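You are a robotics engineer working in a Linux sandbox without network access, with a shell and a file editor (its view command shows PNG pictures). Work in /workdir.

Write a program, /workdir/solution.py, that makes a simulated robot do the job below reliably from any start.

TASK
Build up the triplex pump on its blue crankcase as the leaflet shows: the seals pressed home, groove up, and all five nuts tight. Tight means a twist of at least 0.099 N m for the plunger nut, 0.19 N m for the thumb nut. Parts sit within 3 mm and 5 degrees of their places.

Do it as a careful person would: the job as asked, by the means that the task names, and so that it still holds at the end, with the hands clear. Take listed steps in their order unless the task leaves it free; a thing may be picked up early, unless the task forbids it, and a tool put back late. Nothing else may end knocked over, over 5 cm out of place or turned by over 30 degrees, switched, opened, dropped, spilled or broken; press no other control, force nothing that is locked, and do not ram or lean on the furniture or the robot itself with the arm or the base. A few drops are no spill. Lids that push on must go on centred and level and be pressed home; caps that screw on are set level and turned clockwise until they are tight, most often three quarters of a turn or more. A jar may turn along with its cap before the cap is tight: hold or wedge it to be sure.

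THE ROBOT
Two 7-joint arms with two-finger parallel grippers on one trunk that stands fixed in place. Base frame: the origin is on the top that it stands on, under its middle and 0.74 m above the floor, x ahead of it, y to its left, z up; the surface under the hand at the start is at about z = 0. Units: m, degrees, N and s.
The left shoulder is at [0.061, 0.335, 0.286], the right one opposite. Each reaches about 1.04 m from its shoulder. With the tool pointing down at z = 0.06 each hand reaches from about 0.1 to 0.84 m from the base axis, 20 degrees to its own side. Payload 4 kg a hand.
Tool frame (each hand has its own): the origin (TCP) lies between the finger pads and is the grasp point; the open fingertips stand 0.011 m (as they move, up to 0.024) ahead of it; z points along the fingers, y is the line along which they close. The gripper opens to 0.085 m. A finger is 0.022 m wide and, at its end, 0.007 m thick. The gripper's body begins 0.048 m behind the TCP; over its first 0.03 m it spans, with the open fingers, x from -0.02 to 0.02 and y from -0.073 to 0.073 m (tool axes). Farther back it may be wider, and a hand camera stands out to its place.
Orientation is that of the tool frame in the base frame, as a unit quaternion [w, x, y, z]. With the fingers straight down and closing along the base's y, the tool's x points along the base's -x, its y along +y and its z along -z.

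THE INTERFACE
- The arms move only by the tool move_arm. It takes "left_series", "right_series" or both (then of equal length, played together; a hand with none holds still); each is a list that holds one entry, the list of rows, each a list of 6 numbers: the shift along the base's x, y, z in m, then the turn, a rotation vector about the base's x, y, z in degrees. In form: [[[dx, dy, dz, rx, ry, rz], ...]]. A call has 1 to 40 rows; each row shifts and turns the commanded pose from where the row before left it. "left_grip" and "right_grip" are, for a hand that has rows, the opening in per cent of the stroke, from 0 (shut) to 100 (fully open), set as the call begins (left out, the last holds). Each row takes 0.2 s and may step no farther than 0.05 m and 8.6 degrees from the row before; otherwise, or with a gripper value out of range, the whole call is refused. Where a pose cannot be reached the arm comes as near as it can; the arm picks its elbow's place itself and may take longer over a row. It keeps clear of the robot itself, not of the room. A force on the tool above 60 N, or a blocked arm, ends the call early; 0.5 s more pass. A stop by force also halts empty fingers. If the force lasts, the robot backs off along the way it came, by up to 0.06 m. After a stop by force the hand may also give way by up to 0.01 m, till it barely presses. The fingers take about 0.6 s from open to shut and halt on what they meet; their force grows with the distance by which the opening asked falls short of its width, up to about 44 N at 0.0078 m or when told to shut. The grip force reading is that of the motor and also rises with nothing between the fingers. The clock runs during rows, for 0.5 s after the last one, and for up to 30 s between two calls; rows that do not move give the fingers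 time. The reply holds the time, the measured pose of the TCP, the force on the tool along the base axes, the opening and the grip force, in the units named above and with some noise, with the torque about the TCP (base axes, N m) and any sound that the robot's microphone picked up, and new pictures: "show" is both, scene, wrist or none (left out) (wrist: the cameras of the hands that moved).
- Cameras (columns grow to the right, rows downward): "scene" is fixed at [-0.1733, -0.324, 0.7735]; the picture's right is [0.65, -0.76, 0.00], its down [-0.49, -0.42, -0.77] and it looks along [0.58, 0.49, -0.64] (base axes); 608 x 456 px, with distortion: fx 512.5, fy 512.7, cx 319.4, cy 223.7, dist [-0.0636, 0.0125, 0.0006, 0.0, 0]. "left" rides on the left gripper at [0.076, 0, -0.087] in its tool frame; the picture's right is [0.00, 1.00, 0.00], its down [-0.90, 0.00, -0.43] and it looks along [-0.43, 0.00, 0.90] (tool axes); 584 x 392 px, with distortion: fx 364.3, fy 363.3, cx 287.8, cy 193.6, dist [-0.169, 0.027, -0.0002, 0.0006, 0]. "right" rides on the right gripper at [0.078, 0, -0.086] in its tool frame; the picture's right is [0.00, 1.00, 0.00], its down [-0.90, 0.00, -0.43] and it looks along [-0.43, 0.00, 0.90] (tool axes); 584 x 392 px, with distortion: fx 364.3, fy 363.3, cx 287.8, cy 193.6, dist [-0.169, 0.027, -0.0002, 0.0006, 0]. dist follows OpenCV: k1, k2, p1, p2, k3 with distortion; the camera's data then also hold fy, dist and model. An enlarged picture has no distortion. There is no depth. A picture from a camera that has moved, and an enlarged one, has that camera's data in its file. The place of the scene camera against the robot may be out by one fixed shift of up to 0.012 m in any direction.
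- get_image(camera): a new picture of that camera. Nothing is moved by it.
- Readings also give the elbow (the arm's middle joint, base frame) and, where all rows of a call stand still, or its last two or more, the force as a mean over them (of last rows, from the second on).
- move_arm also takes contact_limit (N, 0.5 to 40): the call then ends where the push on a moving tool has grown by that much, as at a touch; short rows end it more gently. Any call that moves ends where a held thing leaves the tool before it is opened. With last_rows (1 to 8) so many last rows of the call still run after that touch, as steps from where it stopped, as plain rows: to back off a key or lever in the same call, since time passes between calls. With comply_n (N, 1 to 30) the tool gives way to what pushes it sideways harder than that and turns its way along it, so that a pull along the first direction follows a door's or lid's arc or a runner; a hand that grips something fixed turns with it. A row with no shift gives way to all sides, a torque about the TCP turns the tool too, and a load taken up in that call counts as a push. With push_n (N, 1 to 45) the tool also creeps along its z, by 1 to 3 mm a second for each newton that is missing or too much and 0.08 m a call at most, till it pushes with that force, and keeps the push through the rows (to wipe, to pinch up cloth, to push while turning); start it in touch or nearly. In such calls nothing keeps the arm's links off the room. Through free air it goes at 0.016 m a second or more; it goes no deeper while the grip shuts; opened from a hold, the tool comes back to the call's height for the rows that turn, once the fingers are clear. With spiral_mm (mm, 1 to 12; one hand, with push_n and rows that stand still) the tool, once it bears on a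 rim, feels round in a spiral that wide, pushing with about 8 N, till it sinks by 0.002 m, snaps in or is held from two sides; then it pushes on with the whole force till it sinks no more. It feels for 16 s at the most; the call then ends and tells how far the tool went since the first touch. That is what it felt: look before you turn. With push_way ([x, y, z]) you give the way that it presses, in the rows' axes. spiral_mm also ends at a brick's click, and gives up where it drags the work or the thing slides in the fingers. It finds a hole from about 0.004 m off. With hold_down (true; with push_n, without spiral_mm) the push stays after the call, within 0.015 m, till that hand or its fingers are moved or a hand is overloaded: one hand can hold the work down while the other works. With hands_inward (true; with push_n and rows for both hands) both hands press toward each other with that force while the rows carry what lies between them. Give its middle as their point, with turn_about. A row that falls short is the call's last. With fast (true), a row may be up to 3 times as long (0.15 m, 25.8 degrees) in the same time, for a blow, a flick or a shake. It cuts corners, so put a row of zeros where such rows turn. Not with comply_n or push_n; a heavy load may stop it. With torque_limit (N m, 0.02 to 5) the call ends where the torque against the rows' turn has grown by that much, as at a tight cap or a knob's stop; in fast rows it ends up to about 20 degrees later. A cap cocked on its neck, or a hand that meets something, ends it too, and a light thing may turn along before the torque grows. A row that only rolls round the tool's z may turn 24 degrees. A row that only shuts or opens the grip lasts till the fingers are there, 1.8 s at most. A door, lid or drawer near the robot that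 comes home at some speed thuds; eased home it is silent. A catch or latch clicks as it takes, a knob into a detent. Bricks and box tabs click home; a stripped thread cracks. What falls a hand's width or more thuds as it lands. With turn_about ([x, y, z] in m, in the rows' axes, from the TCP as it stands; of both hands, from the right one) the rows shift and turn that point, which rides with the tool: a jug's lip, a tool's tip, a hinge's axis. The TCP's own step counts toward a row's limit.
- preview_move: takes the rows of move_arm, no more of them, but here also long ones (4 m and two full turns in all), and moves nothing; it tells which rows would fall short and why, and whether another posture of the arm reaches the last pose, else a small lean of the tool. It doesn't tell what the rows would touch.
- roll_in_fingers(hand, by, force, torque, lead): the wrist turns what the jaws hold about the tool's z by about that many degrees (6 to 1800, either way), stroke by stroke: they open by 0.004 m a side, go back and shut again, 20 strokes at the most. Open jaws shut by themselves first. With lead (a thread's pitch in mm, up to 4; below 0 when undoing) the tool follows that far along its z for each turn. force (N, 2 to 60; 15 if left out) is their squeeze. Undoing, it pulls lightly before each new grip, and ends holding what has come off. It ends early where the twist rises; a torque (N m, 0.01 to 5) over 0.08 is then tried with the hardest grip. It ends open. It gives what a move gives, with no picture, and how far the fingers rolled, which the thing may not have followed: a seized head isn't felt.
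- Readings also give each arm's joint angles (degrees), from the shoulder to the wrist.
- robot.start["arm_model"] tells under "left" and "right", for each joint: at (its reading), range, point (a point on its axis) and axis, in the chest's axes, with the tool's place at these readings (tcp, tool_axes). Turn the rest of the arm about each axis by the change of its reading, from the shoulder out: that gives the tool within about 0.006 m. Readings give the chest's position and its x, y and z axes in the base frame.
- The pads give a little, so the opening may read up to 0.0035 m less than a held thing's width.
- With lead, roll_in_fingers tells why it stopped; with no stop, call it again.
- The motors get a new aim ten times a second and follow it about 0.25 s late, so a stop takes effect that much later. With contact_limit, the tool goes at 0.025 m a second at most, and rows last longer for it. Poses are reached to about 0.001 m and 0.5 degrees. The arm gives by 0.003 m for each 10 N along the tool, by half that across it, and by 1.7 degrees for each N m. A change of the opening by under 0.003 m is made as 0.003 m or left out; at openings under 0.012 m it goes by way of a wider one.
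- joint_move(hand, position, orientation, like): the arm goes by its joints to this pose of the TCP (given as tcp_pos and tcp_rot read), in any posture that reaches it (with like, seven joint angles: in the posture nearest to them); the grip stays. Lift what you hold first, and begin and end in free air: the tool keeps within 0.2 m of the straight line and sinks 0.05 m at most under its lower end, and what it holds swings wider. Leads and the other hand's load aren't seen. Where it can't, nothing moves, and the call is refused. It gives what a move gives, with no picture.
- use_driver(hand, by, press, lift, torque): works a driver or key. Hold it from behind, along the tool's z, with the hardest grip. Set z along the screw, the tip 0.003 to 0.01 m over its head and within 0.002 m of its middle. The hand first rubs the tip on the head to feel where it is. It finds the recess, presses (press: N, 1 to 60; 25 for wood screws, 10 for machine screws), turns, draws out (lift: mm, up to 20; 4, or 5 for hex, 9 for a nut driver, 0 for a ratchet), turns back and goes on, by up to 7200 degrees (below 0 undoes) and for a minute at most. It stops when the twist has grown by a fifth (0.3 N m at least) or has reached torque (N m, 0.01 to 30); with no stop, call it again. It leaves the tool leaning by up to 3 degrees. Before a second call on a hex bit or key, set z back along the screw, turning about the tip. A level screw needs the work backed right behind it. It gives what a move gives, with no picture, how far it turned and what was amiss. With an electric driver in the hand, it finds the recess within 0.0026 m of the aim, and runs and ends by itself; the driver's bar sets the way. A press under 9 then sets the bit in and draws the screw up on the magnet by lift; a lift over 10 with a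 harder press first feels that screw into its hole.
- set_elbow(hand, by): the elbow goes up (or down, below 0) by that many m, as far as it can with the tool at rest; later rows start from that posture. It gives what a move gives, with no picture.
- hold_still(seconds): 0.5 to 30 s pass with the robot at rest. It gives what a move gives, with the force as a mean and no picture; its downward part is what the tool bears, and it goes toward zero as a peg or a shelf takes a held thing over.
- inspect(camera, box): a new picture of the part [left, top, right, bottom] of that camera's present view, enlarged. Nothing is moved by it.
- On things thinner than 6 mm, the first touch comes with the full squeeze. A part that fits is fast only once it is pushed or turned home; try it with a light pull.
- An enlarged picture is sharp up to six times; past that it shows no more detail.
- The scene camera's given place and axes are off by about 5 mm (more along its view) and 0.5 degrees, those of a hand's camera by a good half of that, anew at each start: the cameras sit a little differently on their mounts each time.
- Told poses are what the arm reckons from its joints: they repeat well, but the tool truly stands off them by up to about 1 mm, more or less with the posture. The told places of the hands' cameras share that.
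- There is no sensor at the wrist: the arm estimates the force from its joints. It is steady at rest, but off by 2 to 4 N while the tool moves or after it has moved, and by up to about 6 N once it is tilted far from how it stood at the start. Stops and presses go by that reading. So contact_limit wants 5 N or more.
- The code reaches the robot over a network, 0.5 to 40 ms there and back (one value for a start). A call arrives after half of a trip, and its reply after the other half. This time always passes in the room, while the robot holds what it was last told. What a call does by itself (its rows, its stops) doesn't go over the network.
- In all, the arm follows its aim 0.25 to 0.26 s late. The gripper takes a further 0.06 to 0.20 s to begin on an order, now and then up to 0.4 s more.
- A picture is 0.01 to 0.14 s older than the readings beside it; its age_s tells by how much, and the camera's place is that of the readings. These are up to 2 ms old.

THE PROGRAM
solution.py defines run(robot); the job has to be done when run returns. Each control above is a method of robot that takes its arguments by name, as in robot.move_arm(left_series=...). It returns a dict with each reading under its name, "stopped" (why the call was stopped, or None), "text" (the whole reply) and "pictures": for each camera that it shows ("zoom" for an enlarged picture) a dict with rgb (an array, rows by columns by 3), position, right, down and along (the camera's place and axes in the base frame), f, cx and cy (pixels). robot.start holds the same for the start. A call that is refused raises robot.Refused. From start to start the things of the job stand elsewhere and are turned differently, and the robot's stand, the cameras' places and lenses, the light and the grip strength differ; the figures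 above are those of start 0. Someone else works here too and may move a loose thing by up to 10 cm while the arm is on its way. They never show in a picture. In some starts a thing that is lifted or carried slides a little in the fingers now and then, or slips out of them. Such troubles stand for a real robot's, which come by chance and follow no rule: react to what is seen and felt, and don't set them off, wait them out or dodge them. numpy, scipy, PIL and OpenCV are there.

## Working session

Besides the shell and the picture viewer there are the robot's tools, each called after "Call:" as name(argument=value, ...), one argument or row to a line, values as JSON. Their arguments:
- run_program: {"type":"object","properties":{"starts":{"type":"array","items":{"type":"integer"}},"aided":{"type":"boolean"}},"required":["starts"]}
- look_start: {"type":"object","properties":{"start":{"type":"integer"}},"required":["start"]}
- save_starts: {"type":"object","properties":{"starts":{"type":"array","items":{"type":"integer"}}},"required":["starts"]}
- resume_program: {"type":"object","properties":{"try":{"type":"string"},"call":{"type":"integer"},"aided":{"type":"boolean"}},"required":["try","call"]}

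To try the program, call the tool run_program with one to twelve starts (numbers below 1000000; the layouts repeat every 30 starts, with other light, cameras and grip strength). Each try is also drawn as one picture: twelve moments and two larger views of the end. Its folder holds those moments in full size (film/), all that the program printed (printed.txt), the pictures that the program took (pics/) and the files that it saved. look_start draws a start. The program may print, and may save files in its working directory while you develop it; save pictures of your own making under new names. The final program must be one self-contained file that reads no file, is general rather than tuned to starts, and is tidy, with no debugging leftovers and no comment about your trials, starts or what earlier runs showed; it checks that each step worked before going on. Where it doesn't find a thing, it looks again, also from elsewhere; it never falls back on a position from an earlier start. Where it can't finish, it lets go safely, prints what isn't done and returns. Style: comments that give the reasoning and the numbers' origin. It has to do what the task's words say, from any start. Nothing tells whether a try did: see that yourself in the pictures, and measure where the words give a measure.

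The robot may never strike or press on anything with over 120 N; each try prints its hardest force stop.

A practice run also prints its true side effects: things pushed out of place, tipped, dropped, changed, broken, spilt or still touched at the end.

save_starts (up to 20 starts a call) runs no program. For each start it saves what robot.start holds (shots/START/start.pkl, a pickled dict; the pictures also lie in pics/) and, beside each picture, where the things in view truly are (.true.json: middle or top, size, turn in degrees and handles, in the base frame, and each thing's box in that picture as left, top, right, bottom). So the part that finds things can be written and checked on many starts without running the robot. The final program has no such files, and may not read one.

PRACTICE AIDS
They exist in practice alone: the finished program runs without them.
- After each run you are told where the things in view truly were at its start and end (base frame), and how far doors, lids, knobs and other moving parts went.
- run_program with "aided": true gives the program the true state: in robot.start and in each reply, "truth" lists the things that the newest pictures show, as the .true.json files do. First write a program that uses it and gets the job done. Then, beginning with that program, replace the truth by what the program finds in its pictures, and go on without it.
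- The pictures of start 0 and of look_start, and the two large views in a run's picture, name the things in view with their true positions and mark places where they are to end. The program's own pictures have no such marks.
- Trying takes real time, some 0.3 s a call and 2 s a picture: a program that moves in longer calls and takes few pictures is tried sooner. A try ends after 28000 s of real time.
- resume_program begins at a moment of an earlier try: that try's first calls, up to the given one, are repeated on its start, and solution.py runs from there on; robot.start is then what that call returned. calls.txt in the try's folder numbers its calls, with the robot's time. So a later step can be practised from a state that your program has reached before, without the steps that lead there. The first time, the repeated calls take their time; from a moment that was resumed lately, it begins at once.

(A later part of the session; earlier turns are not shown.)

```bash
cd /workdir && cat src/10_base.py src/20_view.py src/25_edges.py src/30_case.py
```

```text
"""Builds up the triplex pump in the leaflet's order: plungers, plunger nuts, brass rings,
seals, manifold, thumb nuts.

Everything is found with the hand cameras. They are first calibrated on the bolted-down
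crankcase; each part is then located just before it is gripped, measured again in the fingers,
led home by touch, and checked on its seat. Lengths are in metres, angles in degrees.
"""
import re
from collections import namedtuple
from contextlib import suppress
from functools import lru_cache
from itertools import islice

import cv2
import numpy as np
from scipy.spatial import cKDTree
from scipy.spatial.transform import Rotation

# ---------------------------------------------------------------------------------------------
# The pump. Sizes were measured on the parts with calibrated pictures and by touch.
# Crankcase frame: origin on the bench under the middle rod, x along the row of rods, z up.

DECK_Z = 0.048                    # the grey deck that plungers and rings stand on
DECK_HALF = (0.0895, 0.0256)
PLATE_Z = 0.006                   # the dark plate that is bolted to the bench
PLATE_HALF = (0.121, 0.0627)
ROD_XS, ROD_TOP = (-0.04, 0.0, 0.04), 0.098
STUD_XS, STUD_TOP = (-0.078, 0.078), 0.1225
ROD_RADIUS = 0.0039               # rods and studs are both M8
ROD_END_RADIUS = 0.0029           # the flat inside the chamfer of their ends
BOSS_RADIUS, BOSS_Z = 0.010, 0.058
PITCH = 0.00125

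# ---------------------------------------------------------------------------------------------
# The robot. Link lengths are those of its arm model.

UPPER_ARM, FOREARM, WRIST_TO_TCP = 0.4208, 0.3143, 0.3095
SHOULDERS = {"left": np.array([0.06, 0.33, 0.2858]), "right": np.array([0.06, -0.33, 0.2858])}
STROKE = 0.085
CAMERA_IN_TOOL = np.array([0.077, 0.0, -0.0865])
CAMERA_SLANT = 25.7               # between the camera's axis and the tool's z


class Trouble(Exception):
    """A step did not work out; the message says which and how."""


# ---------------------------------------------------------------------------------------------
# Geometry

def about(axis, degrees):
    """Matrix of a turn about the x, y or z axis."""
    c, s = np.cos(np.radians(degrees)), np.sin(np.radians(degrees))
    i, j = {"x": (1, 2), "y": (2, 0), "z": (0, 1)}[axis]
    matrix = np.eye(3)
    matrix[i, i], matrix[i, j], matrix[j, i], matrix[j, j] = c, -s, s, c
    return matrix


def wrap(degrees, period=360.0):
    return (degrees + period / 2) % period - period / 2


def bearing(vector):
    return float(np.degrees(np.arctan2(vector[1], vector[0])))


def unit(vectors):
    return vectors / np.maximum(np.linalg.norm(vectors, axis=-1, keepdims=True), 1e-12)


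def up(height):
    return np.array([0.0, 0.0, height])


def turn_between(start, end):
    """Rotation vector (degrees, base axes) that leads from one orientation to another."""
    return Rotation.from_matrix(end @ start.T).as_rotvec(degrees=True)


class Pose:
    """A pose of the tool. With no lean it points straight down and its camera looks toward
    `yaw`; a positive lean swings the fingertips that way, about the line the jaws close along."""

    def __init__(self, position, yaw, lean=0.0):
        self.p, self.yaw, self.lean = np.array(position, float), float(yaw), float(lean)
        self.R = about("z", yaw) @ about("y", -lean) @ np.diag([-1.0, 1.0, -1.0])

    def moved(self, shift):
        return Pose(self.p + shift, self.yaw, self.lean)

    def at_height(self, z):
        return self.moved(up(z - self.p[2]))

    @staticmethod
    def nearest_to(position, axes):
        """The pose that leaves out the little sideways tilt which measured axes have."""
        yaw = bearing(axes[:, 1]) - 90
        ahead = axes[:, 2] @ about("z", yaw)
        return Pose(position, yaw, bearing([-ahead[2], ahead[0]]))

    @staticmethod
    def viewing(point, yaw, lean, distance):
        """The pose whose camera has `point` in the middle of its picture."""
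        pose = Pose(point, yaw, lean)
        sight = about("y", -CAMERA_SLANT)[:, 2]
        return pose.moved(-pose.R @ (CAMERA_IN_TOOL + distance * sight))


class Frame:
    """Where an upright thing stands: the middle of its foot, and its turn."""

    def __init__(self, position, yaw=0.0):
        self.p, self.yaw = np.array(position, float), float(yaw)
        self.R = about("z", yaw)

    def to_base(self, points):
        return np.asarray(points, float) @ self.R.T + self.p

    def from_base(self, points):
        return (np.asarray(points, float) - self.p) @ self.R


def posture(side, pose):
    """Joint angles for a pose with the elbow straight up, or None if the arm is too short."""
    wrist = pose.p - WRIST_TO_TCP * pose.R[:, 2] - SHOULDERS[side]
    cosine = (wrist @ wrist - UPPER_ARM ** 2 - FOREARM ** 2) / (2 * UPPER_ARM * FOREARM)
    if abs(cosine) > 1:
        return None
    elbow = np.arccos(cosine)
    shoulder = (np.arctan2(np.hypot(wrist[0], wrist[1]), wrist[2])
                - np.arctan2(FOREARM * np.sin(elbow), UPPER_ARM + FOREARM * cosine))
    forearm = about("z", bearing(wrist)) @ about("y", np.degrees(shoulder + elbow))
    rest = forearm.T @ pose.R @ np.diag([-1.0, -1.0, 1.0])
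    mirror = 1 if side == "left" else -1
    return np.array([-mirror * bearing(wrist), np.degrees(shoulder), 0.0, np.degrees(elbow),
                     mirror * bearing(rest[:, 2]), np.degrees(np.arccos(np.clip(rest[2, 2], -1, 1))),
                     mirror * bearing([-rest[2, 0], rest[2, 1]])])


def in_reach(side, pose, slack=0.0):
    """Whether all joints keep a margin to their ends. The margins are widest where the arm
    would be near stretched, lean over backward, swing its elbow to spare the trunk or the wrist,
    or have the wrist so straight that it flips; poses that are only passed through may use up
    `slack` times a part of them."""
    q = posture(side, pose)
    if q is None:
        return False
    straightest = 10 + 20 * abs(np.sin(np.radians(q[4])))
    low = np.array([-160, -12, 0, 22, -110, straightest, -155]) - slack * np.array([5, 15, 0, 6, 30, 6, 12])
    high = np.array([97, 110, 0, 142.5, 110, 110, 155]) + slack * np.array([5, 0, 0, 1, 30, 4, 12])
    return bool(np.all((low <= q) & (q <= high)))

# ---------------------------------------------------------------------------------------------
# Pictures

FAINTEST_EDGE = 3.0               # contrast per pixel; the cameras' grain stays below it


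class View:
    """A picture and its camera. `mount` corrects the camera's told place: a shift and a small
    rotation vector (radians), both in the camera's own axes."""

    def __init__(self, picture, mount=np.zeros(6)):
        self.rgb = picture["rgb"]
        self.size = np.array(self.rgb.shape[1::-1])
        self.focal = np.array([picture["f"], picture.get("fy", picture["f"])])
        self.centre = np.array([picture["cx"], picture["cy"]])
        self.dist = np.array(picture.get("dist", np.zeros(5)), float)
        self.told_eye = np.array(picture["position"], float)
        self.told_axes = np.column_stack([picture["right"], picture["down"], picture["along"]])
        self.set_mount(mount)
        self.hidden = np.zeros(self.rgb.shape[:2], bool)
        # The square root evens out edge contrast between shadow and highlight.
        self.soft = cv2.GaussianBlur(np.sqrt(self.rgb.astype(np.float32) * 255), (0, 0), 0.8)

    def set_mount(self, mount):
        self.eye = self.told_eye + self.told_axes @ mount[:3]
        self.axes = self.told_axes @ Rotation.from_rotvec(mount[3:]).as_matrix()

    def project(self, points):
        local = (np.asarray(points, float) - self.eye) @ self.axes
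        depth = np.maximum(local[..., 2], 1e-4)
        x, y = local[..., 0] / depth, local[..., 1] / depth
        k1, k2, p1, p2, _ = self.dist
        r2 = np.minimum(x * x + y * y, 2.0)       # the lens model folds back far outside the picture
        gain = 1 + k1 * r2 + k2 * r2 * r2
        bent = np.stack([x * gain + 2 * p1 * x * y + p2 * (r2 + 2 * x * x),
                         y * gain + p1 * (r2 + 2 * y * y) + 2 * p2 * x * y], axis=-1)
        return bent * self.focal + self.centre

    def on_plane(self, pixels, z):
        """The points at height z that these pixels look at."""
        flat = (np.asarray(pixels, float).reshape(-1, 1, 2) - self.centre) / self.focal
        flat = cv2.undistortPoints(flat, np.eye(3), self.dist).reshape(-1, 2)
        rays = np.column_stack([flat, np.ones(len(flat))]) @ self.axes.T
        return self.eye + rays * ((z - self.eye[2]) / np.minimum(rays[:, 2:], -1e-3))

    def hide(self, points):
        """Marks the convex body with these corners as being in the way."""
        hull = cv2.convexHull(np.clip(self.project(points), -4000, 4000).astype(np.int32))
        self.hidden |= cv2.fillConvexPoly(np.zeros(self.hidden.shape, np.uint8), hull, 1) > 0

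    def inside(self, pixels, margin=0):
        return np.all((pixels >= margin) & (pixels <= self.size - 1 - margin), axis=-1)

    def scale(self, point):
        """Pixels per metre at a point."""
        return self.focal[0] / max((np.asarray(point) - self.eye) @ self.axes[:, 2], 1e-3)

    def box_around(self, point, radius):
        """The picture-shaped box that holds a ball; it is enlarged six times at most."""
        half = np.clip(radius * self.scale(point) / self.size[1], 1 / 12, 0.5) * self.size
        middle = np.clip(self.project(point), half, self.size - half)
        return [int(round(v)) for v in (*(middle - half), *(middle + half))]


def sample(image, pixels):
    """Values of an image at pixels (any shape by 2); 0 outside."""
    flat = np.asarray(pixels, np.float32).reshape(-1, 2)
    padded = np.pad(flat, ((0, -len(flat) % 1024), (0, 0))).reshape(-1, 1024, 2)
    if not len(flat):
        return np.zeros(pixels.shape[:-1] + image.shape[2:])
    values = cv2.remap(image, padded[..., 0], padded[..., 1], cv2.INTER_LINEAR)
    return values.reshape(-1, *image.shape[2:])[:len(flat)].reshape(pixels.shape[:-1] + image.shape[2:])


# An outline is an array (n, 2, 3): points on a thing's edges, each with a second point a hair
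# further along the same edge, so that moving and projecting it also gives the edge's direction.

def segment(start, end, count):
    start, end = np.array(start, float), np.array(end, float)
    points = start + ((np.arange(count) + 0.5) / count)[:, None] * (end - start)
    return np.stack([points, points + 1e-4 * unit(end - start)], axis=1)


def circle(x, z, radius, count, middle=0.0, span=360.0):
    """A level circle about (x, 0, z), or the arc of it that is centred on the bearing `middle`."""
    angles = np.radians(middle + span * ((np.arange(count) + 0.5) / count - 0.5))[:, None] + [0, 0.01]
    return np.stack([x + radius * np.cos(angles), radius * np.sin(angles), z + 0 * angles], axis=-1)


def rectangle(half, z, count):
    corners = [(half[0] * i, half[1] * j, z) for i, j in ((1, 1), (-1, 1), (-1, -1), (1, -1))]
    return np.vstack([segment(corners[k - 1], corners[k], count if k % 2 else count // 2) for k in range(4)])


def flanks(eye, x, radius, low, high, count):
    """The two lines along which an upright cylinder at (x, 0) is seen to end."""
    toward = eye[:2] - [x, 0]
    spread = np.degrees(np.arccos(min(1.0, radius / np.linalg.norm(toward))))
    feet = circle(x, 0, radius, 2, bearing(toward), 4 * spread)[:, 0]
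    return np.vstack([segment(foot + up(low), foot + up(high), count) for foot in feet])


def edge_profiles(view, outline, reach):
    """Pixels of an outline, their normals, and the contrast at each half pixel along those."""
    ends = view.project(outline)
    pixels, along = ends[:, 0], unit(ends[:, 1] - ends[:, 0])
    normals = along[:, ::-1] * [-1, 1]
    steps = np.arange(-reach - 1, reach + 1.01, 0.5)
    lines = pixels[:, None] + steps[:, None] * normals[:, None]
    colours = np.mean([sample(view.soft, lines + k * along[:, None]) for k in (-1.5, 0, 1.5)], axis=0)
    contrast = np.linalg.norm(colours[:, 2:] - colours[:, :-2], axis=-1)
    return pixels, normals, steps[1:-1], contrast * view.inside(pixels, reach + 3)[:, None]


def nearest_edges(view, outline, reach):
    """For each point of an outline: the edge that best combines strength with nearness, its
    normal, and whether it stands out of the grain."""
    pixels, normals, steps, contrast = edge_profiles(view, outline, reach)
    inner = contrast[:, 1:-1]
    peaks = inner * (inner >= contrast[:, :-2]) * (inner > contrast[:, 2:])
    best = (peaks * np.exp(-(steps[1:-1] / reach) ** 2)).argmax(axis=1)
    rows = np.arange(len(best))
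    before, at, after = (contrast[rows, best + k] for k in range(3))
    offsets = steps[best + 1] + 0.25 * (before - after) / np.minimum(before - 2 * at + after, -1e-6)
    found = peaks[rows, best] > FAINTEST_EDGE
    return pixels + (offsets * found)[:, None] * normals, normals, found


def best_shift(view, outline, shifts, cap=3 * FAINTEST_EDGE, reach=1.0):
    """The one of many shifts that lays an outline within `reach` pixels of the most edges.
    Contrast counts only up to a cap, so that many faint edges outweigh a few glaring ones."""
    ends = view.project(outline)
    normals = reach * unit(ends[:, 1] - ends[:, 0])[:, ::-1] * [-1, 1]
    pixels = view.project(outline[:, 0] + shifts[:, None])
    contrast = np.linalg.norm(sample(view.soft, pixels + normals) - sample(view.soft, pixels - normals), axis=-1)
    scores = np.mean(np.tanh(contrast / (cap * reach)) * view.inside(pixels, 2), axis=1)
    return shifts[scores.argmax()], float(scores.max())


def grid(step, *reaches):
    """All shifts of up to so much along x, y and, if it is given, z."""
    ticks = [np.arange(-round(reach / step), round(reach / step) + 1) * step for reach in (*reaches, 0)[:3]]
    return np.stack(np.meshgrid(*ticks), axis=-1).reshape(-1, 3)


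def fit_edges(model, start, spread, reaches, expected=None):
    """Adjusts the unknowns x until the outlines lie on the pictures' edges. `model(x)` lists
    pairs of view and outline; `spread` is how far each unknown may be from `expected`; edges are
    sought within each of `reaches` (pixels) in turn. Returns x and the share of points that fit."""
    x, spread = np.array(start, float), np.array(spread, float)
    expected = x.copy() if expected is None else expected

    def pixels(values):
        return np.vstack([view.project(outline[:, 0]) for view, outline in model(values)])

    for reach in reaches:
        edges, normals, found = map(np.concatenate, zip(*(nearest_edges(*pair, reach) for pair in model(x))))
        now = pixels(x)
        misses = np.sum((now - edges) * normals, axis=1)
        slopes = np.column_stack([np.sum((pixels(x + nudge) - now) * normals, axis=1) / 0.01
                                  for nudge in np.diag(0.01 * spread)])
        tolerance, step = max(0.3, reach / 4), np.zeros(len(x))
        for _ in range(8):                        # Cauchy weights let stray edges go
            weights = found / (9 * (tolerance ** 2 + (misses + slopes @ step) ** 2))
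            step = -np.linalg.solve(slopes.T @ (slopes * weights[:, None]) + np.eye(len(x)),
                                    slopes.T @ (weights * misses) + (x - expected) / spread)
        x = x + step * spread
    return x, float(np.mean(found & (np.abs(misses + slopes @ step) < max(0.7, reach / 2))))


# ---------------------------------------------------------------------------------------------
# Finding the crankcase

LIKELY_CASE = 0.25                # in full view it scores 0.4 to 0.8, the leaflet's drawings about 0.1


def blueness(rgb):
    r, g, b = cv2.GaussianBlur(rgb.astype(np.float32), (0, 0), 0.8).transpose(2, 0, 1) + 4
    return np.clip(((b - np.maximum(r, g)) / b - 0.15) / 0.15, 0, 1)


def find_pattern(view, image, height, pattern):
    """Where a long, level thing best fits a map of its colour in a view, and the sum over the map
    there. `pattern(along, across)` weighs each place by its distances from the thing's middle."""
    step, best = 0.003, (None, -np.inf)
    xs, ys = np.arange(0.0, 0.9, step), np.arange(-0.8, 0.8, step)
    level = sample(image, view.project(np.stack(np.broadcast_arrays(xs[:, None], ys[None, :], height), axis=-1)))
    offsets = np.stack(np.meshgrid(*[np.arange(-45, 46) * step] * 2, indexing="ij"), axis=-1)
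    for yaw in range(0, 180, 3):
        weights = pattern(*np.abs(offsets @ about("z", yaw)[:2, :2]).transpose(2, 0, 1))
        score = cv2.filter2D(level, -1, weights.astype(np.float32))
        i, j = np.unravel_index(score.argmax(), score.shape)
        if score[i, j] > best[1]:
            best = Frame([xs[i], ys[j], 0.0], yaw), float(score[i, j])
    return best


def rough_crankcase(views):
    """Best guess at the crankcase, and its score. From above it shows two blue bands 0.17 m long
    beside the deck; those in the leaflet's drawings are half as long. A slanting view shows one
    band only, which puts the guess off by up to 0.04 m."""
    def pattern(along, across):
        bands = (along < 0.088) & (across > 0.027) & (across < 0.041)
        bare = (along < 0.115) & (across < 0.07) & ((along > 0.092) | (across < 0.024))
        return (bands - 0.7 * bare) / bands.sum()

    return max((find_pattern(view, blueness(view.rgb), 0.04, pattern) for view in views), key=lambda found: found[1])


def crankcase_outline(view, case):
    eye = case.from_base(view.eye)
    edges = [rectangle(DECK_HALF, DECK_Z, 40), rectangle(PLATE_HALF, PLATE_Z, 30)]
    posts = [(x, DECK_Z, ROD_TOP) for x in ROD_XS] + [(x, BOSS_Z, STUD_TOP) for x in STUD_XS]
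    for x, low, high in posts:                    # the flanks end under the thread
        edges += [flanks(eye, x, ROD_RADIUS, low + 0.002, high - 0.012, 10), circle(x, high, ROD_END_RADIUS, 12)]
    edges += [circle(x, BOSS_Z, BOSS_RADIUS, 20) for x in STUD_XS]
    return case.to_base(np.vstack(edges))


def calibrate(views, rough, doubt):
    """Finds the crankcase and the camera's mount together, from views taken all round it: a
    wrong mount would make it seem to circle as the hand turns. `doubt` is how far off the rough
    place may be. Returns both, and the share of the outline that fits."""
    def lay(view, yaw):
        outline = crankcase_outline(view, Frame(rough.p, yaw))
        return best_shift(view, outline, grid(0.0015, 0.021, 0.021), 8 * FAINTEST_EDGE)

    def model(x):
        for view, shift in zip(views, x[10:].reshape(-1, 3)):
            view.set_mount(x[4:10])
            yield view, crankcase_outline(view, Frame(x[:3] + shift, x[3]))

    yaw = max(rough.yaw + np.arange(-4, 5), key=lambda turn: lay(views[0], turn)[1])
    expected = np.r_[rough.p, yaw, np.zeros(6 + 3 * len(views))]
    start = np.r_[expected[:10], np.ravel([lay(view, yaw)[0] for view in views])]
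    # The bench is at z = 0, the mount is off by some 3 mm and 0.3 degrees, and each view has an
    # error of its own since the arm's true place differs from the told one with its posture.
    spread = np.r_[doubt, doubt, 0.0003, 3.0, [0.004] * 3, [0.005] * 3, [0.0003] * (3 * len(views))]
    x, share = fit_edges(model, start, spread, (7, 6, 5, 4, 3, 2, 1.5), expected)
    return Frame(x[:3], x[3]), x[4:10], share


def refit_crankcase(view, case):
    """The crankcase as one close view shows it. The arm's error changes with its posture, so a
    part is best put on, and later checked, against the crankcase as seen from that very pose."""
    def model(x):
        yield view, crankcase_outline(view, Frame(case.p + x[:3], case.yaw + x[3]))

    x, _ = fit_edges(model, np.zeros(4), [0.001, 0.001, 0.0002, 0.3], (4, 3, 2, 1.5))
    return Frame(case.p + x[:3], case.yaw + x[3])
```

```bash
cd /workdir && cat src/40_parts.py src/45_shape.py
```

```text
# ---------------------------------------------------------------------------------------------
# Finding the parts

# `face` is the radius of the top face and `bore` that of the opening in it. The fingertips go
# down to `tips` above the part's foot: low enough for a firm hold, and high enough to stay off
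# what lies under the part once it is home. `section` lists the corners of half a cut along the
# axis, as radius and height in mm.
Kind = namedtuple("Kind", "name colour radius height face bore tips section")
PLUNGER = Kind("plunger", "pale", 0.009, 0.040, 0.009, 0.0053, 0.018, (
    (4.3, 1), (5.35, 0), (8.55, 0), (9.05, 0.6), (9.05, 39.4), (8.55, 40), (5.35, 40), (4.3, 39)))
PLUNGER_NUT = Kind("plunger nut", "pale", 0.008, 0.013, 0.0062, 0.0, 0.004, (
    (0, 10), (4.4, 10), (4.3, 1.1), (5.15, 0), (7.65, 0), (8, 0.45), (8.35, 1.95), (8.35, 10),
    (8.05, 11.55), (6.55, 13), (0, 13)))
RING = Kind("brass ring", "brass", 0.015, 0.010, 0.0145, 0.0105, 0.002, (
    (9.55, 1.3), (10.75, 0), (14.5, 0), (15, 0.7), (15, 9.3), (14.5, 10), (10.75, 10), (9.55, 8.7)))
SEAL = Kind("seal", "orange", 0.014, 0.009, 0.014, 0.0090, 0.002, (
    (9.3, 1.2), (10.4, 0), (13.5, 0), (14.1, 0.5), (14, 8), (13.3, 9), (11.75, 6), (10.15, 9), (9.25, 9)))
THUMB_NUT = Kind("thumb nut", "brass", 0.013, 0.014, 0.0123, 0.0045, 0.007, (
    (4.3, 0.7), (5.15, 0), (8.5, 0), (8.8, 4), (12.6, 4), (13.3, 4.9), (13.3, 13), (12.6, 14), (4.6, 14), (4.3, 13.6)))
MANIFOLD = Kind("manifold", "brass", 0.021, 0.056, 0.019, 0.011, 0.025, ())
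ROUND_KINDS = (PLUNGER, PLUNGER_NUT, RING, SEAL, THUMB_NUT)
REVERSIBLE = (PLUNGER, RING)      # their two ends are alike
EAR_RADIUS, EAR_BORE, EAR_TOP = 0.010, 0.0055, 0.0507     # the manifold's tubes for the studs
HEAD_RADIUS, HEAD_TOP = 0.018, 0.050                      # its three cylinder heads
PLUG_WIDTH = 0.021                                        # the hexagon on each
RAIL_MIDDLE, RAIL_HALF = (0.0, 0.020, 0.029), (0.052, 0.013)      # the flat rail along each side
PORT_MIDDLE, PORT_RADII = (-0.042, 0.025, 0.028), (0.0054, 0.009)  # and the brass port on that

SURE_PART = 0.75                  # parts in plain view score above this
FAINTEST_PART = 0.35              # and bits of other things below this
UPRIGHT, LYING, HEADLONG = 0, 90, 180


class Part:
    """A part at rest, with `place` under its middle. `tip` is how far its top has tipped over
    toward `yaw`, and `score` how surely it was seen."""

    def __init__(self, kind, place, yaw=0.0, tip=UPRIGHT, score=1.0):
        self.kind, self.place, self.yaw, self.tip, self.score = kind, np.array(place, float), yaw, tip, score
        self.centre = self.place + up(kind.radius if tip == LYING else kind.height / 2)
        self.axes = about("z", yaw) @ about("y", tip)
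        self.toppled = kind is MANIFOLD and tip == LYING
        if self.toppled:                          # it falls sideways, and rests on a port and a rail's end
            self.centre = self.place + up(0.023)
            self.axes = about("z", yaw + 90) @ about("y", -2.7) @ about("x", 90)

    def moved(self, shift, turn=0.0):
        return Part(self.kind, self.place + shift, self.yaw + turn, self.tip, self.score)

    def to_base(self, points):
        """From the part's own frame, whose origin is the middle of its foot."""
        return (points - up(self.kind.height / 2)) @ self.axes.T + self.centre

    def from_base(self, points):
        return (points - self.centre) @ self.axes + up(self.kind.height / 2)


def ramp(values, low, high):
    return np.clip((values - low) / (high - low), 0, 1)


class Materials:
    """How far each pixel of a view is bench, pale (steel, ceramic), brass or orange. Ratios of
    colours do not change in shadow, and taking them against the bench's own removes the cast."""

    def __init__(self, view):
        rgb = cv2.GaussianBlur(view.rgb.astype(np.float32), (0, 0), 0.8)
        red, self.light, blue = np.log(rgb + 3).transpose(2, 0, 1)
        to_red, to_blue = self.light - red, self.light - blue
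        green = (to_red > 0) & (to_blue > 0) & (to_red + to_blue > 0.22) & (np.abs(to_red - to_blue) < 0.25)
        green &= ~view.hidden & (rgb[..., 1] > 40)
        for ratio in (to_red, to_blue):
            ratio -= np.median(ratio[green]) if green.any() else 0.17
        # Polished brass that mirrors the lamp loses its colour and shows only as very bright.
        glare = ramp(rgb[..., 1] / np.percentile(rgb[..., 1], 99.9), 0.8, 0.9)
        foreign = ramp(np.hypot(to_red, to_blue), 0.06, 0.14) * ~view.hidden
        yellow = ramp(to_blue, 0.12, 0.3)
        self.foreign, self.bench = foreign, (1 - foreign) * ~view.hidden
        self.orange = foreign * ramp(-to_red, 0.42, 0.58)
        self.brass = (foreign - self.orange) * np.maximum(yellow, glare)
        self.pale = (foreign - self.orange) * (1 - yellow)


def rim(view, foot, radius, height, count):
    """Points round the silhouette of an upright cylinder: they lie on its foot on the side
    toward the camera, and on its top on the other."""
    toward = bearing(view.eye - foot)
    near, far = circle(0, 0, radius, count // 2, toward, 180), circle(0, height, radius, count // 2, toward + 180, 180)
    sides = flanks(view.eye - foot, 0, radius, 0, height, 1 + int(height / 0.012))
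    return np.vstack([near, far, sides]) + foot


def match_round(view, materials, kind, foot):
    """Score (0 to 1) and best place near `foot` for a part standing there. Its top must have its
    colour, an even light and, if it has one, a hole; all round it there must be bench."""
    shifts = grid(0.0016, 0.008, 0.008)

    def at(image, points):
        return sample(image, view.project(points + shifts[:, None]))

    inner, outer = (kind.bore + 0.0012, kind.face - 0.0012) if kind.bore else (0.002, kind.face - 0.001)
    top = foot + np.vstack([circle(0, kind.height, radius, 12)[:, 0] for radius in (inner, outer)])
    hole = foot + circle(0, kind.height, 0.6 * kind.bore, 8)[:, 0]
    around = rim(view, foot, kind.radius + 0.004, kind.height, 20)[:, 0]
    light = at(materials.light, top)
    free = at(materials.bench, around).mean(axis=1)
    score = (at(getattr(materials, kind.colour), top).mean(axis=1) * free) ** 2 * np.exp(-light.std(axis=1))
    if kind is SEAL:
        score *= 1 - 0.6 * at(materials.orange, hole).mean(axis=1)
    elif kind.bore:
        score *= ramp(light.mean(axis=1) - at(materials.light, hole).max(axis=1), -0.15, 0.3)
    else:                                         # any pale corner has a plain top: it must stand quite free
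        score *= ramp(free, 0.7, 0.95)
        score *= ramp(light.mean(axis=1) - at(materials.light, around).mean(axis=1), -0.5, -0.15)
    return Part(kind, foot + shifts[score.argmax()], score=float(score.max()))


def match_manifold(view, materials, foot):
    """As match_round, for a manifold whose middle plug is near `foot`: three brass plugs in a
    row, at each end a grey ear with a dark hole, and bench beyond those."""
    shifts, best = grid(0.002, 0.006, 0.006), Part(MANIFOLD, foot, score=0.0)
    plugs = np.array([circle(x, MANIFOLD.height, 0.007, 8)[:, 0] for x in ROD_XS])
    ears, holes, beyond = (np.array([circle(x, EAR_TOP, radius, 8, bearing([x, 0]), span)[:, 0] for x in STUD_XS])
                           for radius, span in ((0.0073, 360), (0.002, 360), (0.017, 240)))
    for yaw in range(0, 180, 2):
        def mean(image, points):
            return sample(image, view.project(Frame(foot, yaw).to_base(points) + shifts[:, None, None])).mean(axis=2)

        score = mean(materials.brass, plugs).min(axis=1)
        if score.max() > max(best.score, 0.3):
            score *= mean(materials.pale, ears).min(axis=1)
            score *= ramp(mean(materials.bench, beyond).mean(axis=1), 0.05, 0.4)
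            score *= np.tanh((mean(materials.light, ears) - mean(materials.light, holes)).min(axis=1) / 0.6)
            if score.max() > best.score:
                best = Part(MANIFOLD, foot + shifts[score.argmax()], yaw, score=float(score.max()))
    return best


def spots(image, size):
    """Pixels at the middles of blobs about `size` pixels across."""
    blobs = cv2.GaussianBlur(image, (0, 0), size / 3) - cv2.GaussianBlur(image, (0, 0), size)
    rows, columns = np.nonzero((blobs >= cv2.dilate(blobs, np.ones((7, 7)))) & (blobs > 0.08))
    return np.column_stack([columns, rows])


def find_parts(view, materials, kinds):
    """The parts of these kinds that a view shows standing on the bench; of rival readings, the best."""
    scale = view.scale(view.on_plane(view.centre, 0.01)[0])

    def feet(kind, size):
        pixels = spots(getattr(materials, kind.colour), size * scale)
        tops = view.on_plane(pixels, kind.height) if len(pixels) else np.zeros((0, 3))
        return tops[np.linalg.norm(tops - view.eye, axis=1) < 0.65] * [1, 1, 0]

    def top(part):
        return view.project(part.place + up(part.kind.height))

    found = [match_round(view, materials, kind, foot) for kind in kinds if kind is not MANIFOLD
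             for foot in feet(kind, 2.2 * kind.radius)]
    plugs = feet(MANIFOLD, 0.024) if MANIFOLD in kinds else []
    found += [match_manifold(view, materials, plug) for plug in plugs
              if np.sum(np.abs(np.linalg.norm(plugs - plug, axis=1) - 0.04) < 0.01) >= 2]
    parts = []
    for part in sorted(found, key=lambda part: -part.score):
        apart = all(np.linalg.norm(top(other) - top(part)) > 0.016 * scale for other in parts)
        if part.score > FAINTEST_PART and apart:
            parts.append(part)
    return parts


def find_toppled(view, materials):
    """The likeliest place for a manifold on its side: a pale bar with bench all round it."""
    def pattern(along, across):
        bar = (along < 0.085) & (across < 0.02)
        around = (along < 0.11) & (across < 0.05) & ((along > 0.097) | (across > 0.036))
        return bar / bar.sum() - around / around.sum()

    bar, contrast = find_pattern(view, materials.pale * ~view.hidden - materials.bench, 0.03, pattern)
    return Part(MANIFOLD, bar.p, bar.yaw + 90, LYING, contrast - 1)


def find_strays(view, materials, kind):
    """Blobs of a kind's colour and size with bench round them, whatever their shape."""
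    if kind is MANIFOLD:
        return [find_toppled(view, materials)]
    size, colour = np.hypot(2 * kind.radius, kind.height), getattr(materials, kind.colour) * ~view.hidden
    strays = []
    for pixel in spots(colour, 0.9 * size * view.scale(view.on_plane(view.centre, 0.01)[0])):
        centre = view.on_plane(pixel, min(kind.radius, kind.height))[0]
        inner, outer = (pixel + circle(0, 0, radius * view.scale(centre), 24)[:, 0, :2]
                        for radius in (0.4 * min(kind.radius, kind.height), size / 2 + 0.004))
        bench, foreign = sample(materials.bench, outer).mean(), sample(materials.foreign, outer).mean()
        score = min(1.0, 1.5 * sample(colour, inner).mean()) * bench / (bench + 2 * foreign + 0.1)
        if np.linalg.norm(centre - view.eye) < 0.6:
            strays.append(Part(kind, centre * [1, 1, 0], score=float(score)))
    return strays


# ---------------------------------------------------------------------------------------------
# A close look at a part

@lru_cache(maxsize=None)
def solid(kind):
    """A kind's half section as a picture of ten pixels to the mm. It is a little thinner than the
    part, so that its surface does not hide its own edges."""
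    corners = np.round(10 * np.array(kind.section)).astype(np.int32) + [0, 10]
    return cv2.erode(cv2.fillPoly(np.zeros((430, 170), np.float32), [corners], 1), np.ones((5, 5)))


def seen_past(kind, points, eye):
    """Which of the points a round part leaves in sight of `eye`, all in the part's own frame."""
    rays = points[:, None] + unit(eye - points)[:, None] * np.arange(0.0004, 0.07, 0.0004)[:, None]
    cut = np.stack([np.hypot(rays[..., 0], rays[..., 1]), rays[..., 2] + 0.001], axis=-1)
    return sample(solid(kind), 1e4 * cut).max(axis=1) < 0.5


def part_outline(kind, eye):
    """The edges of a part that can be seen from `eye`, both in its own frame, about 1.5 mm apart."""
    if kind is MANIFOLD:
        return np.vstack([circle(x, HEAD_TOP, HEAD_RADIUS, 40) for x in ROD_XS]
                         + [circle(x, EAR_TOP, radius, 30) for x in STUD_XS for radius in (EAR_RADIUS, EAR_BORE)])
    corners = np.array(kind.section) / 1000
    widest = corners[:, 0].max()
    wall = corners[corners[:, 0] > widest - 0.0002, 1]
    edges = np.vstack([circle(0, z, radius, int(4000 * radius)) for radius, z in corners if radius > 0]
                      + [flanks(eye, 0, widest, wall.min(), wall.max(), int(np.ptp(wall) / 0.0015))])
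    return edges[seen_past(kind, edges[:, 0], eye)]


def toppled_outline(eye):
    """As part_outline, for a manifold on its side: the upper rail and port, the ends of the heads
    and ears, and the ears' flanks below their webs."""
    side = about("x", 90)
    edges = [rectangle(RAIL_HALF, 0, 50) @ side + RAIL_MIDDLE]
    edges += [circle(0, 0, radius, 24) @ side + PORT_MIDDLE for radius in PORT_RADII]
    for xs, radius, top in ((ROD_XS, HEAD_RADIUS, HEAD_TOP), (STUD_XS, EAR_RADIUS, EAR_TOP)):
        edges += [circle(x, z, radius, 14, bearing(eye - [x, 0, 0]), 140) for x in xs for z in (0, top)]
    return np.vstack(edges + [flanks(eye, x, EAR_RADIUS, 0, 0.013, 8) for x in STUD_XS])


def blemishes(view, part):
    """How many points of a round part's flat faces lie on edges, where there should be none."""
    corners = np.array(part.kind.section).reshape(-1, 2) / 1000
    faces = [(z, *sorted((r, next_r))) for (r, z), (next_r, next_z) in zip(corners, corners[1:]) if z == next_z]
    rings = [circle(0, z, radius, int(4000 * radius) + 1)[:, 0]
             for z, inner, outer in faces for radius in np.arange(inner + 0.0007, outer - 0.0006, 0.0005)]
    if not rings:
        return 0.0
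    points, eye = np.vstack(rings), part.from_base(view.eye)
    pixels = view.project(part.to_base(points[seen_past(part.kind, points, eye)]))
    slopes = np.stack([sample(view.soft, pixels + step) - sample(view.soft, pixels - step) for step in np.eye(2) / 2])
    facing = ramp(abs(unit(eye)[2]), 0.3, 1.0)    # seen edge on, a face is all rim
    return float(facing * ramp(np.linalg.norm(slopes, axis=(0, 2)), FAINTEST_EDGE, 2 * FAINTEST_EDGE).sum())


# `votes` counts the points of the outline that lie on an edge, less those that do not, and
# `share` is that over their number: from -1 to 1.
Fit = namedtuple("Fit", "votes share part")


def support(view, outline):
    """Votes and share of an outline. An edge has to run the outline's way, and points count
    for less where foreshortening crowds them."""
    pixels, normals, steps, contrast = edge_profiles(view, outline, 3)
    along = normals[:, ::-1] * [1, -1]
    crossing = np.linalg.norm(sample(view.soft, pixels + along) - sample(view.soft, pixels - along), axis=-1)
    on, beside = contrast[:, np.abs(steps) <= 1].max(axis=1), contrast.min(axis=1)
    votes = 2 * ramp(on - np.maximum(beside, crossing - FAINTEST_EDGE), 0.5 * FAINTEST_EDGE, 1.5 * FAINTEST_EDGE) - 1
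    weights = np.linalg.norm(np.cross(unit(outline[:, 1] - outline[:, 0]), unit(view.eye - outline[:, 0])), axis=1)
    return float(votes @ weights), float(votes @ weights / weights.sum())


def locate(view, guesses, shifts, screens=()):
    """The best fit to an enlarged picture from some guesses at a part, which may be off by any
    of the shifts and partly behind the parts `screens`."""
    def outline_of(part):
        eye = part.from_base(view.eye)
        outline = toppled_outline(eye) if part.toppled else part_outline(part.kind, eye)
        for screen in screens:
            points = screen.from_base(part.to_base(outline[:, 0]))
            outline = outline[seen_past(screen.kind, points, screen.from_base(view.eye))]
        return outline

    def laid(part, shifts, reach):
        shift, score = best_shift(view, part.to_base(outline_of(part))[::2], shifts, reach=reach)
        return score, part.moved(shift)

    def fitted(part, reaches):
        outline = outline_of(part)
        x, _ = fit_edges(lambda x: [(view, part.moved(x[:3], x[3]).to_base(outline))],
                         np.zeros(4), [0.002, 0.002, 0.0003, 5.0], reaches)
        return part.moved(x[:3], x[3])

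    fits = []
    for _, part in sorted((laid(guess, shifts, 2.0) for guess in guesses), key=lambda pair: -pair[0])[:3]:
        part = fitted(laid(fitted(part, (5, 3)), shifts / 6, 1.0)[1], (3, 2, 1.5))
        votes, share = support(view, part.to_base(outline_of(part)))
        fits.append(Fit(votes, share, part))
    return max(fits, key=lambda fit: fit.votes)


def identify(view, guess):
    """The part that an enlarged picture shows near a guess, whichever way up it is; or None. The
    way up that accounts for the most edges wins: a seal's groove, a thumb nut's collar and a
    plunger nut's hole each add some."""
    kind, place = guess.kind, guess.place * [1, 1, 0]
    if kind is MANIFOLD:
        row = guess.yaw + guess.tip
        ways = [[Part(kind, place, row)],
                [Part(kind, place, row + side + turn, LYING) for side in (-90, 90) for turn in range(-6, 7, 2)]]
    else:
        ways = [[Part(kind, place, guess.yaw)],
                [Part(kind, place, guess.yaw + turn, LYING) for turn in range(0, 180, 9)]]
        if kind not in REVERSIBLE:
            ways += [[Part(kind, place, 0.0, HEADLONG)],
                     [Part(kind, place, guess.yaw + turn, LYING) for turn in range(180, 360, 9)]]
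    fits = [locate(view, guesses, grid(0.00075, 0.012, 0.012)) for guesses in ways]
    best = max(fits, key=lambda fit: fit.votes - blemishes(view, fit.part))
    return best.part.moved(up(-best.part.place[2])) if best.share > 0.2 else None
```

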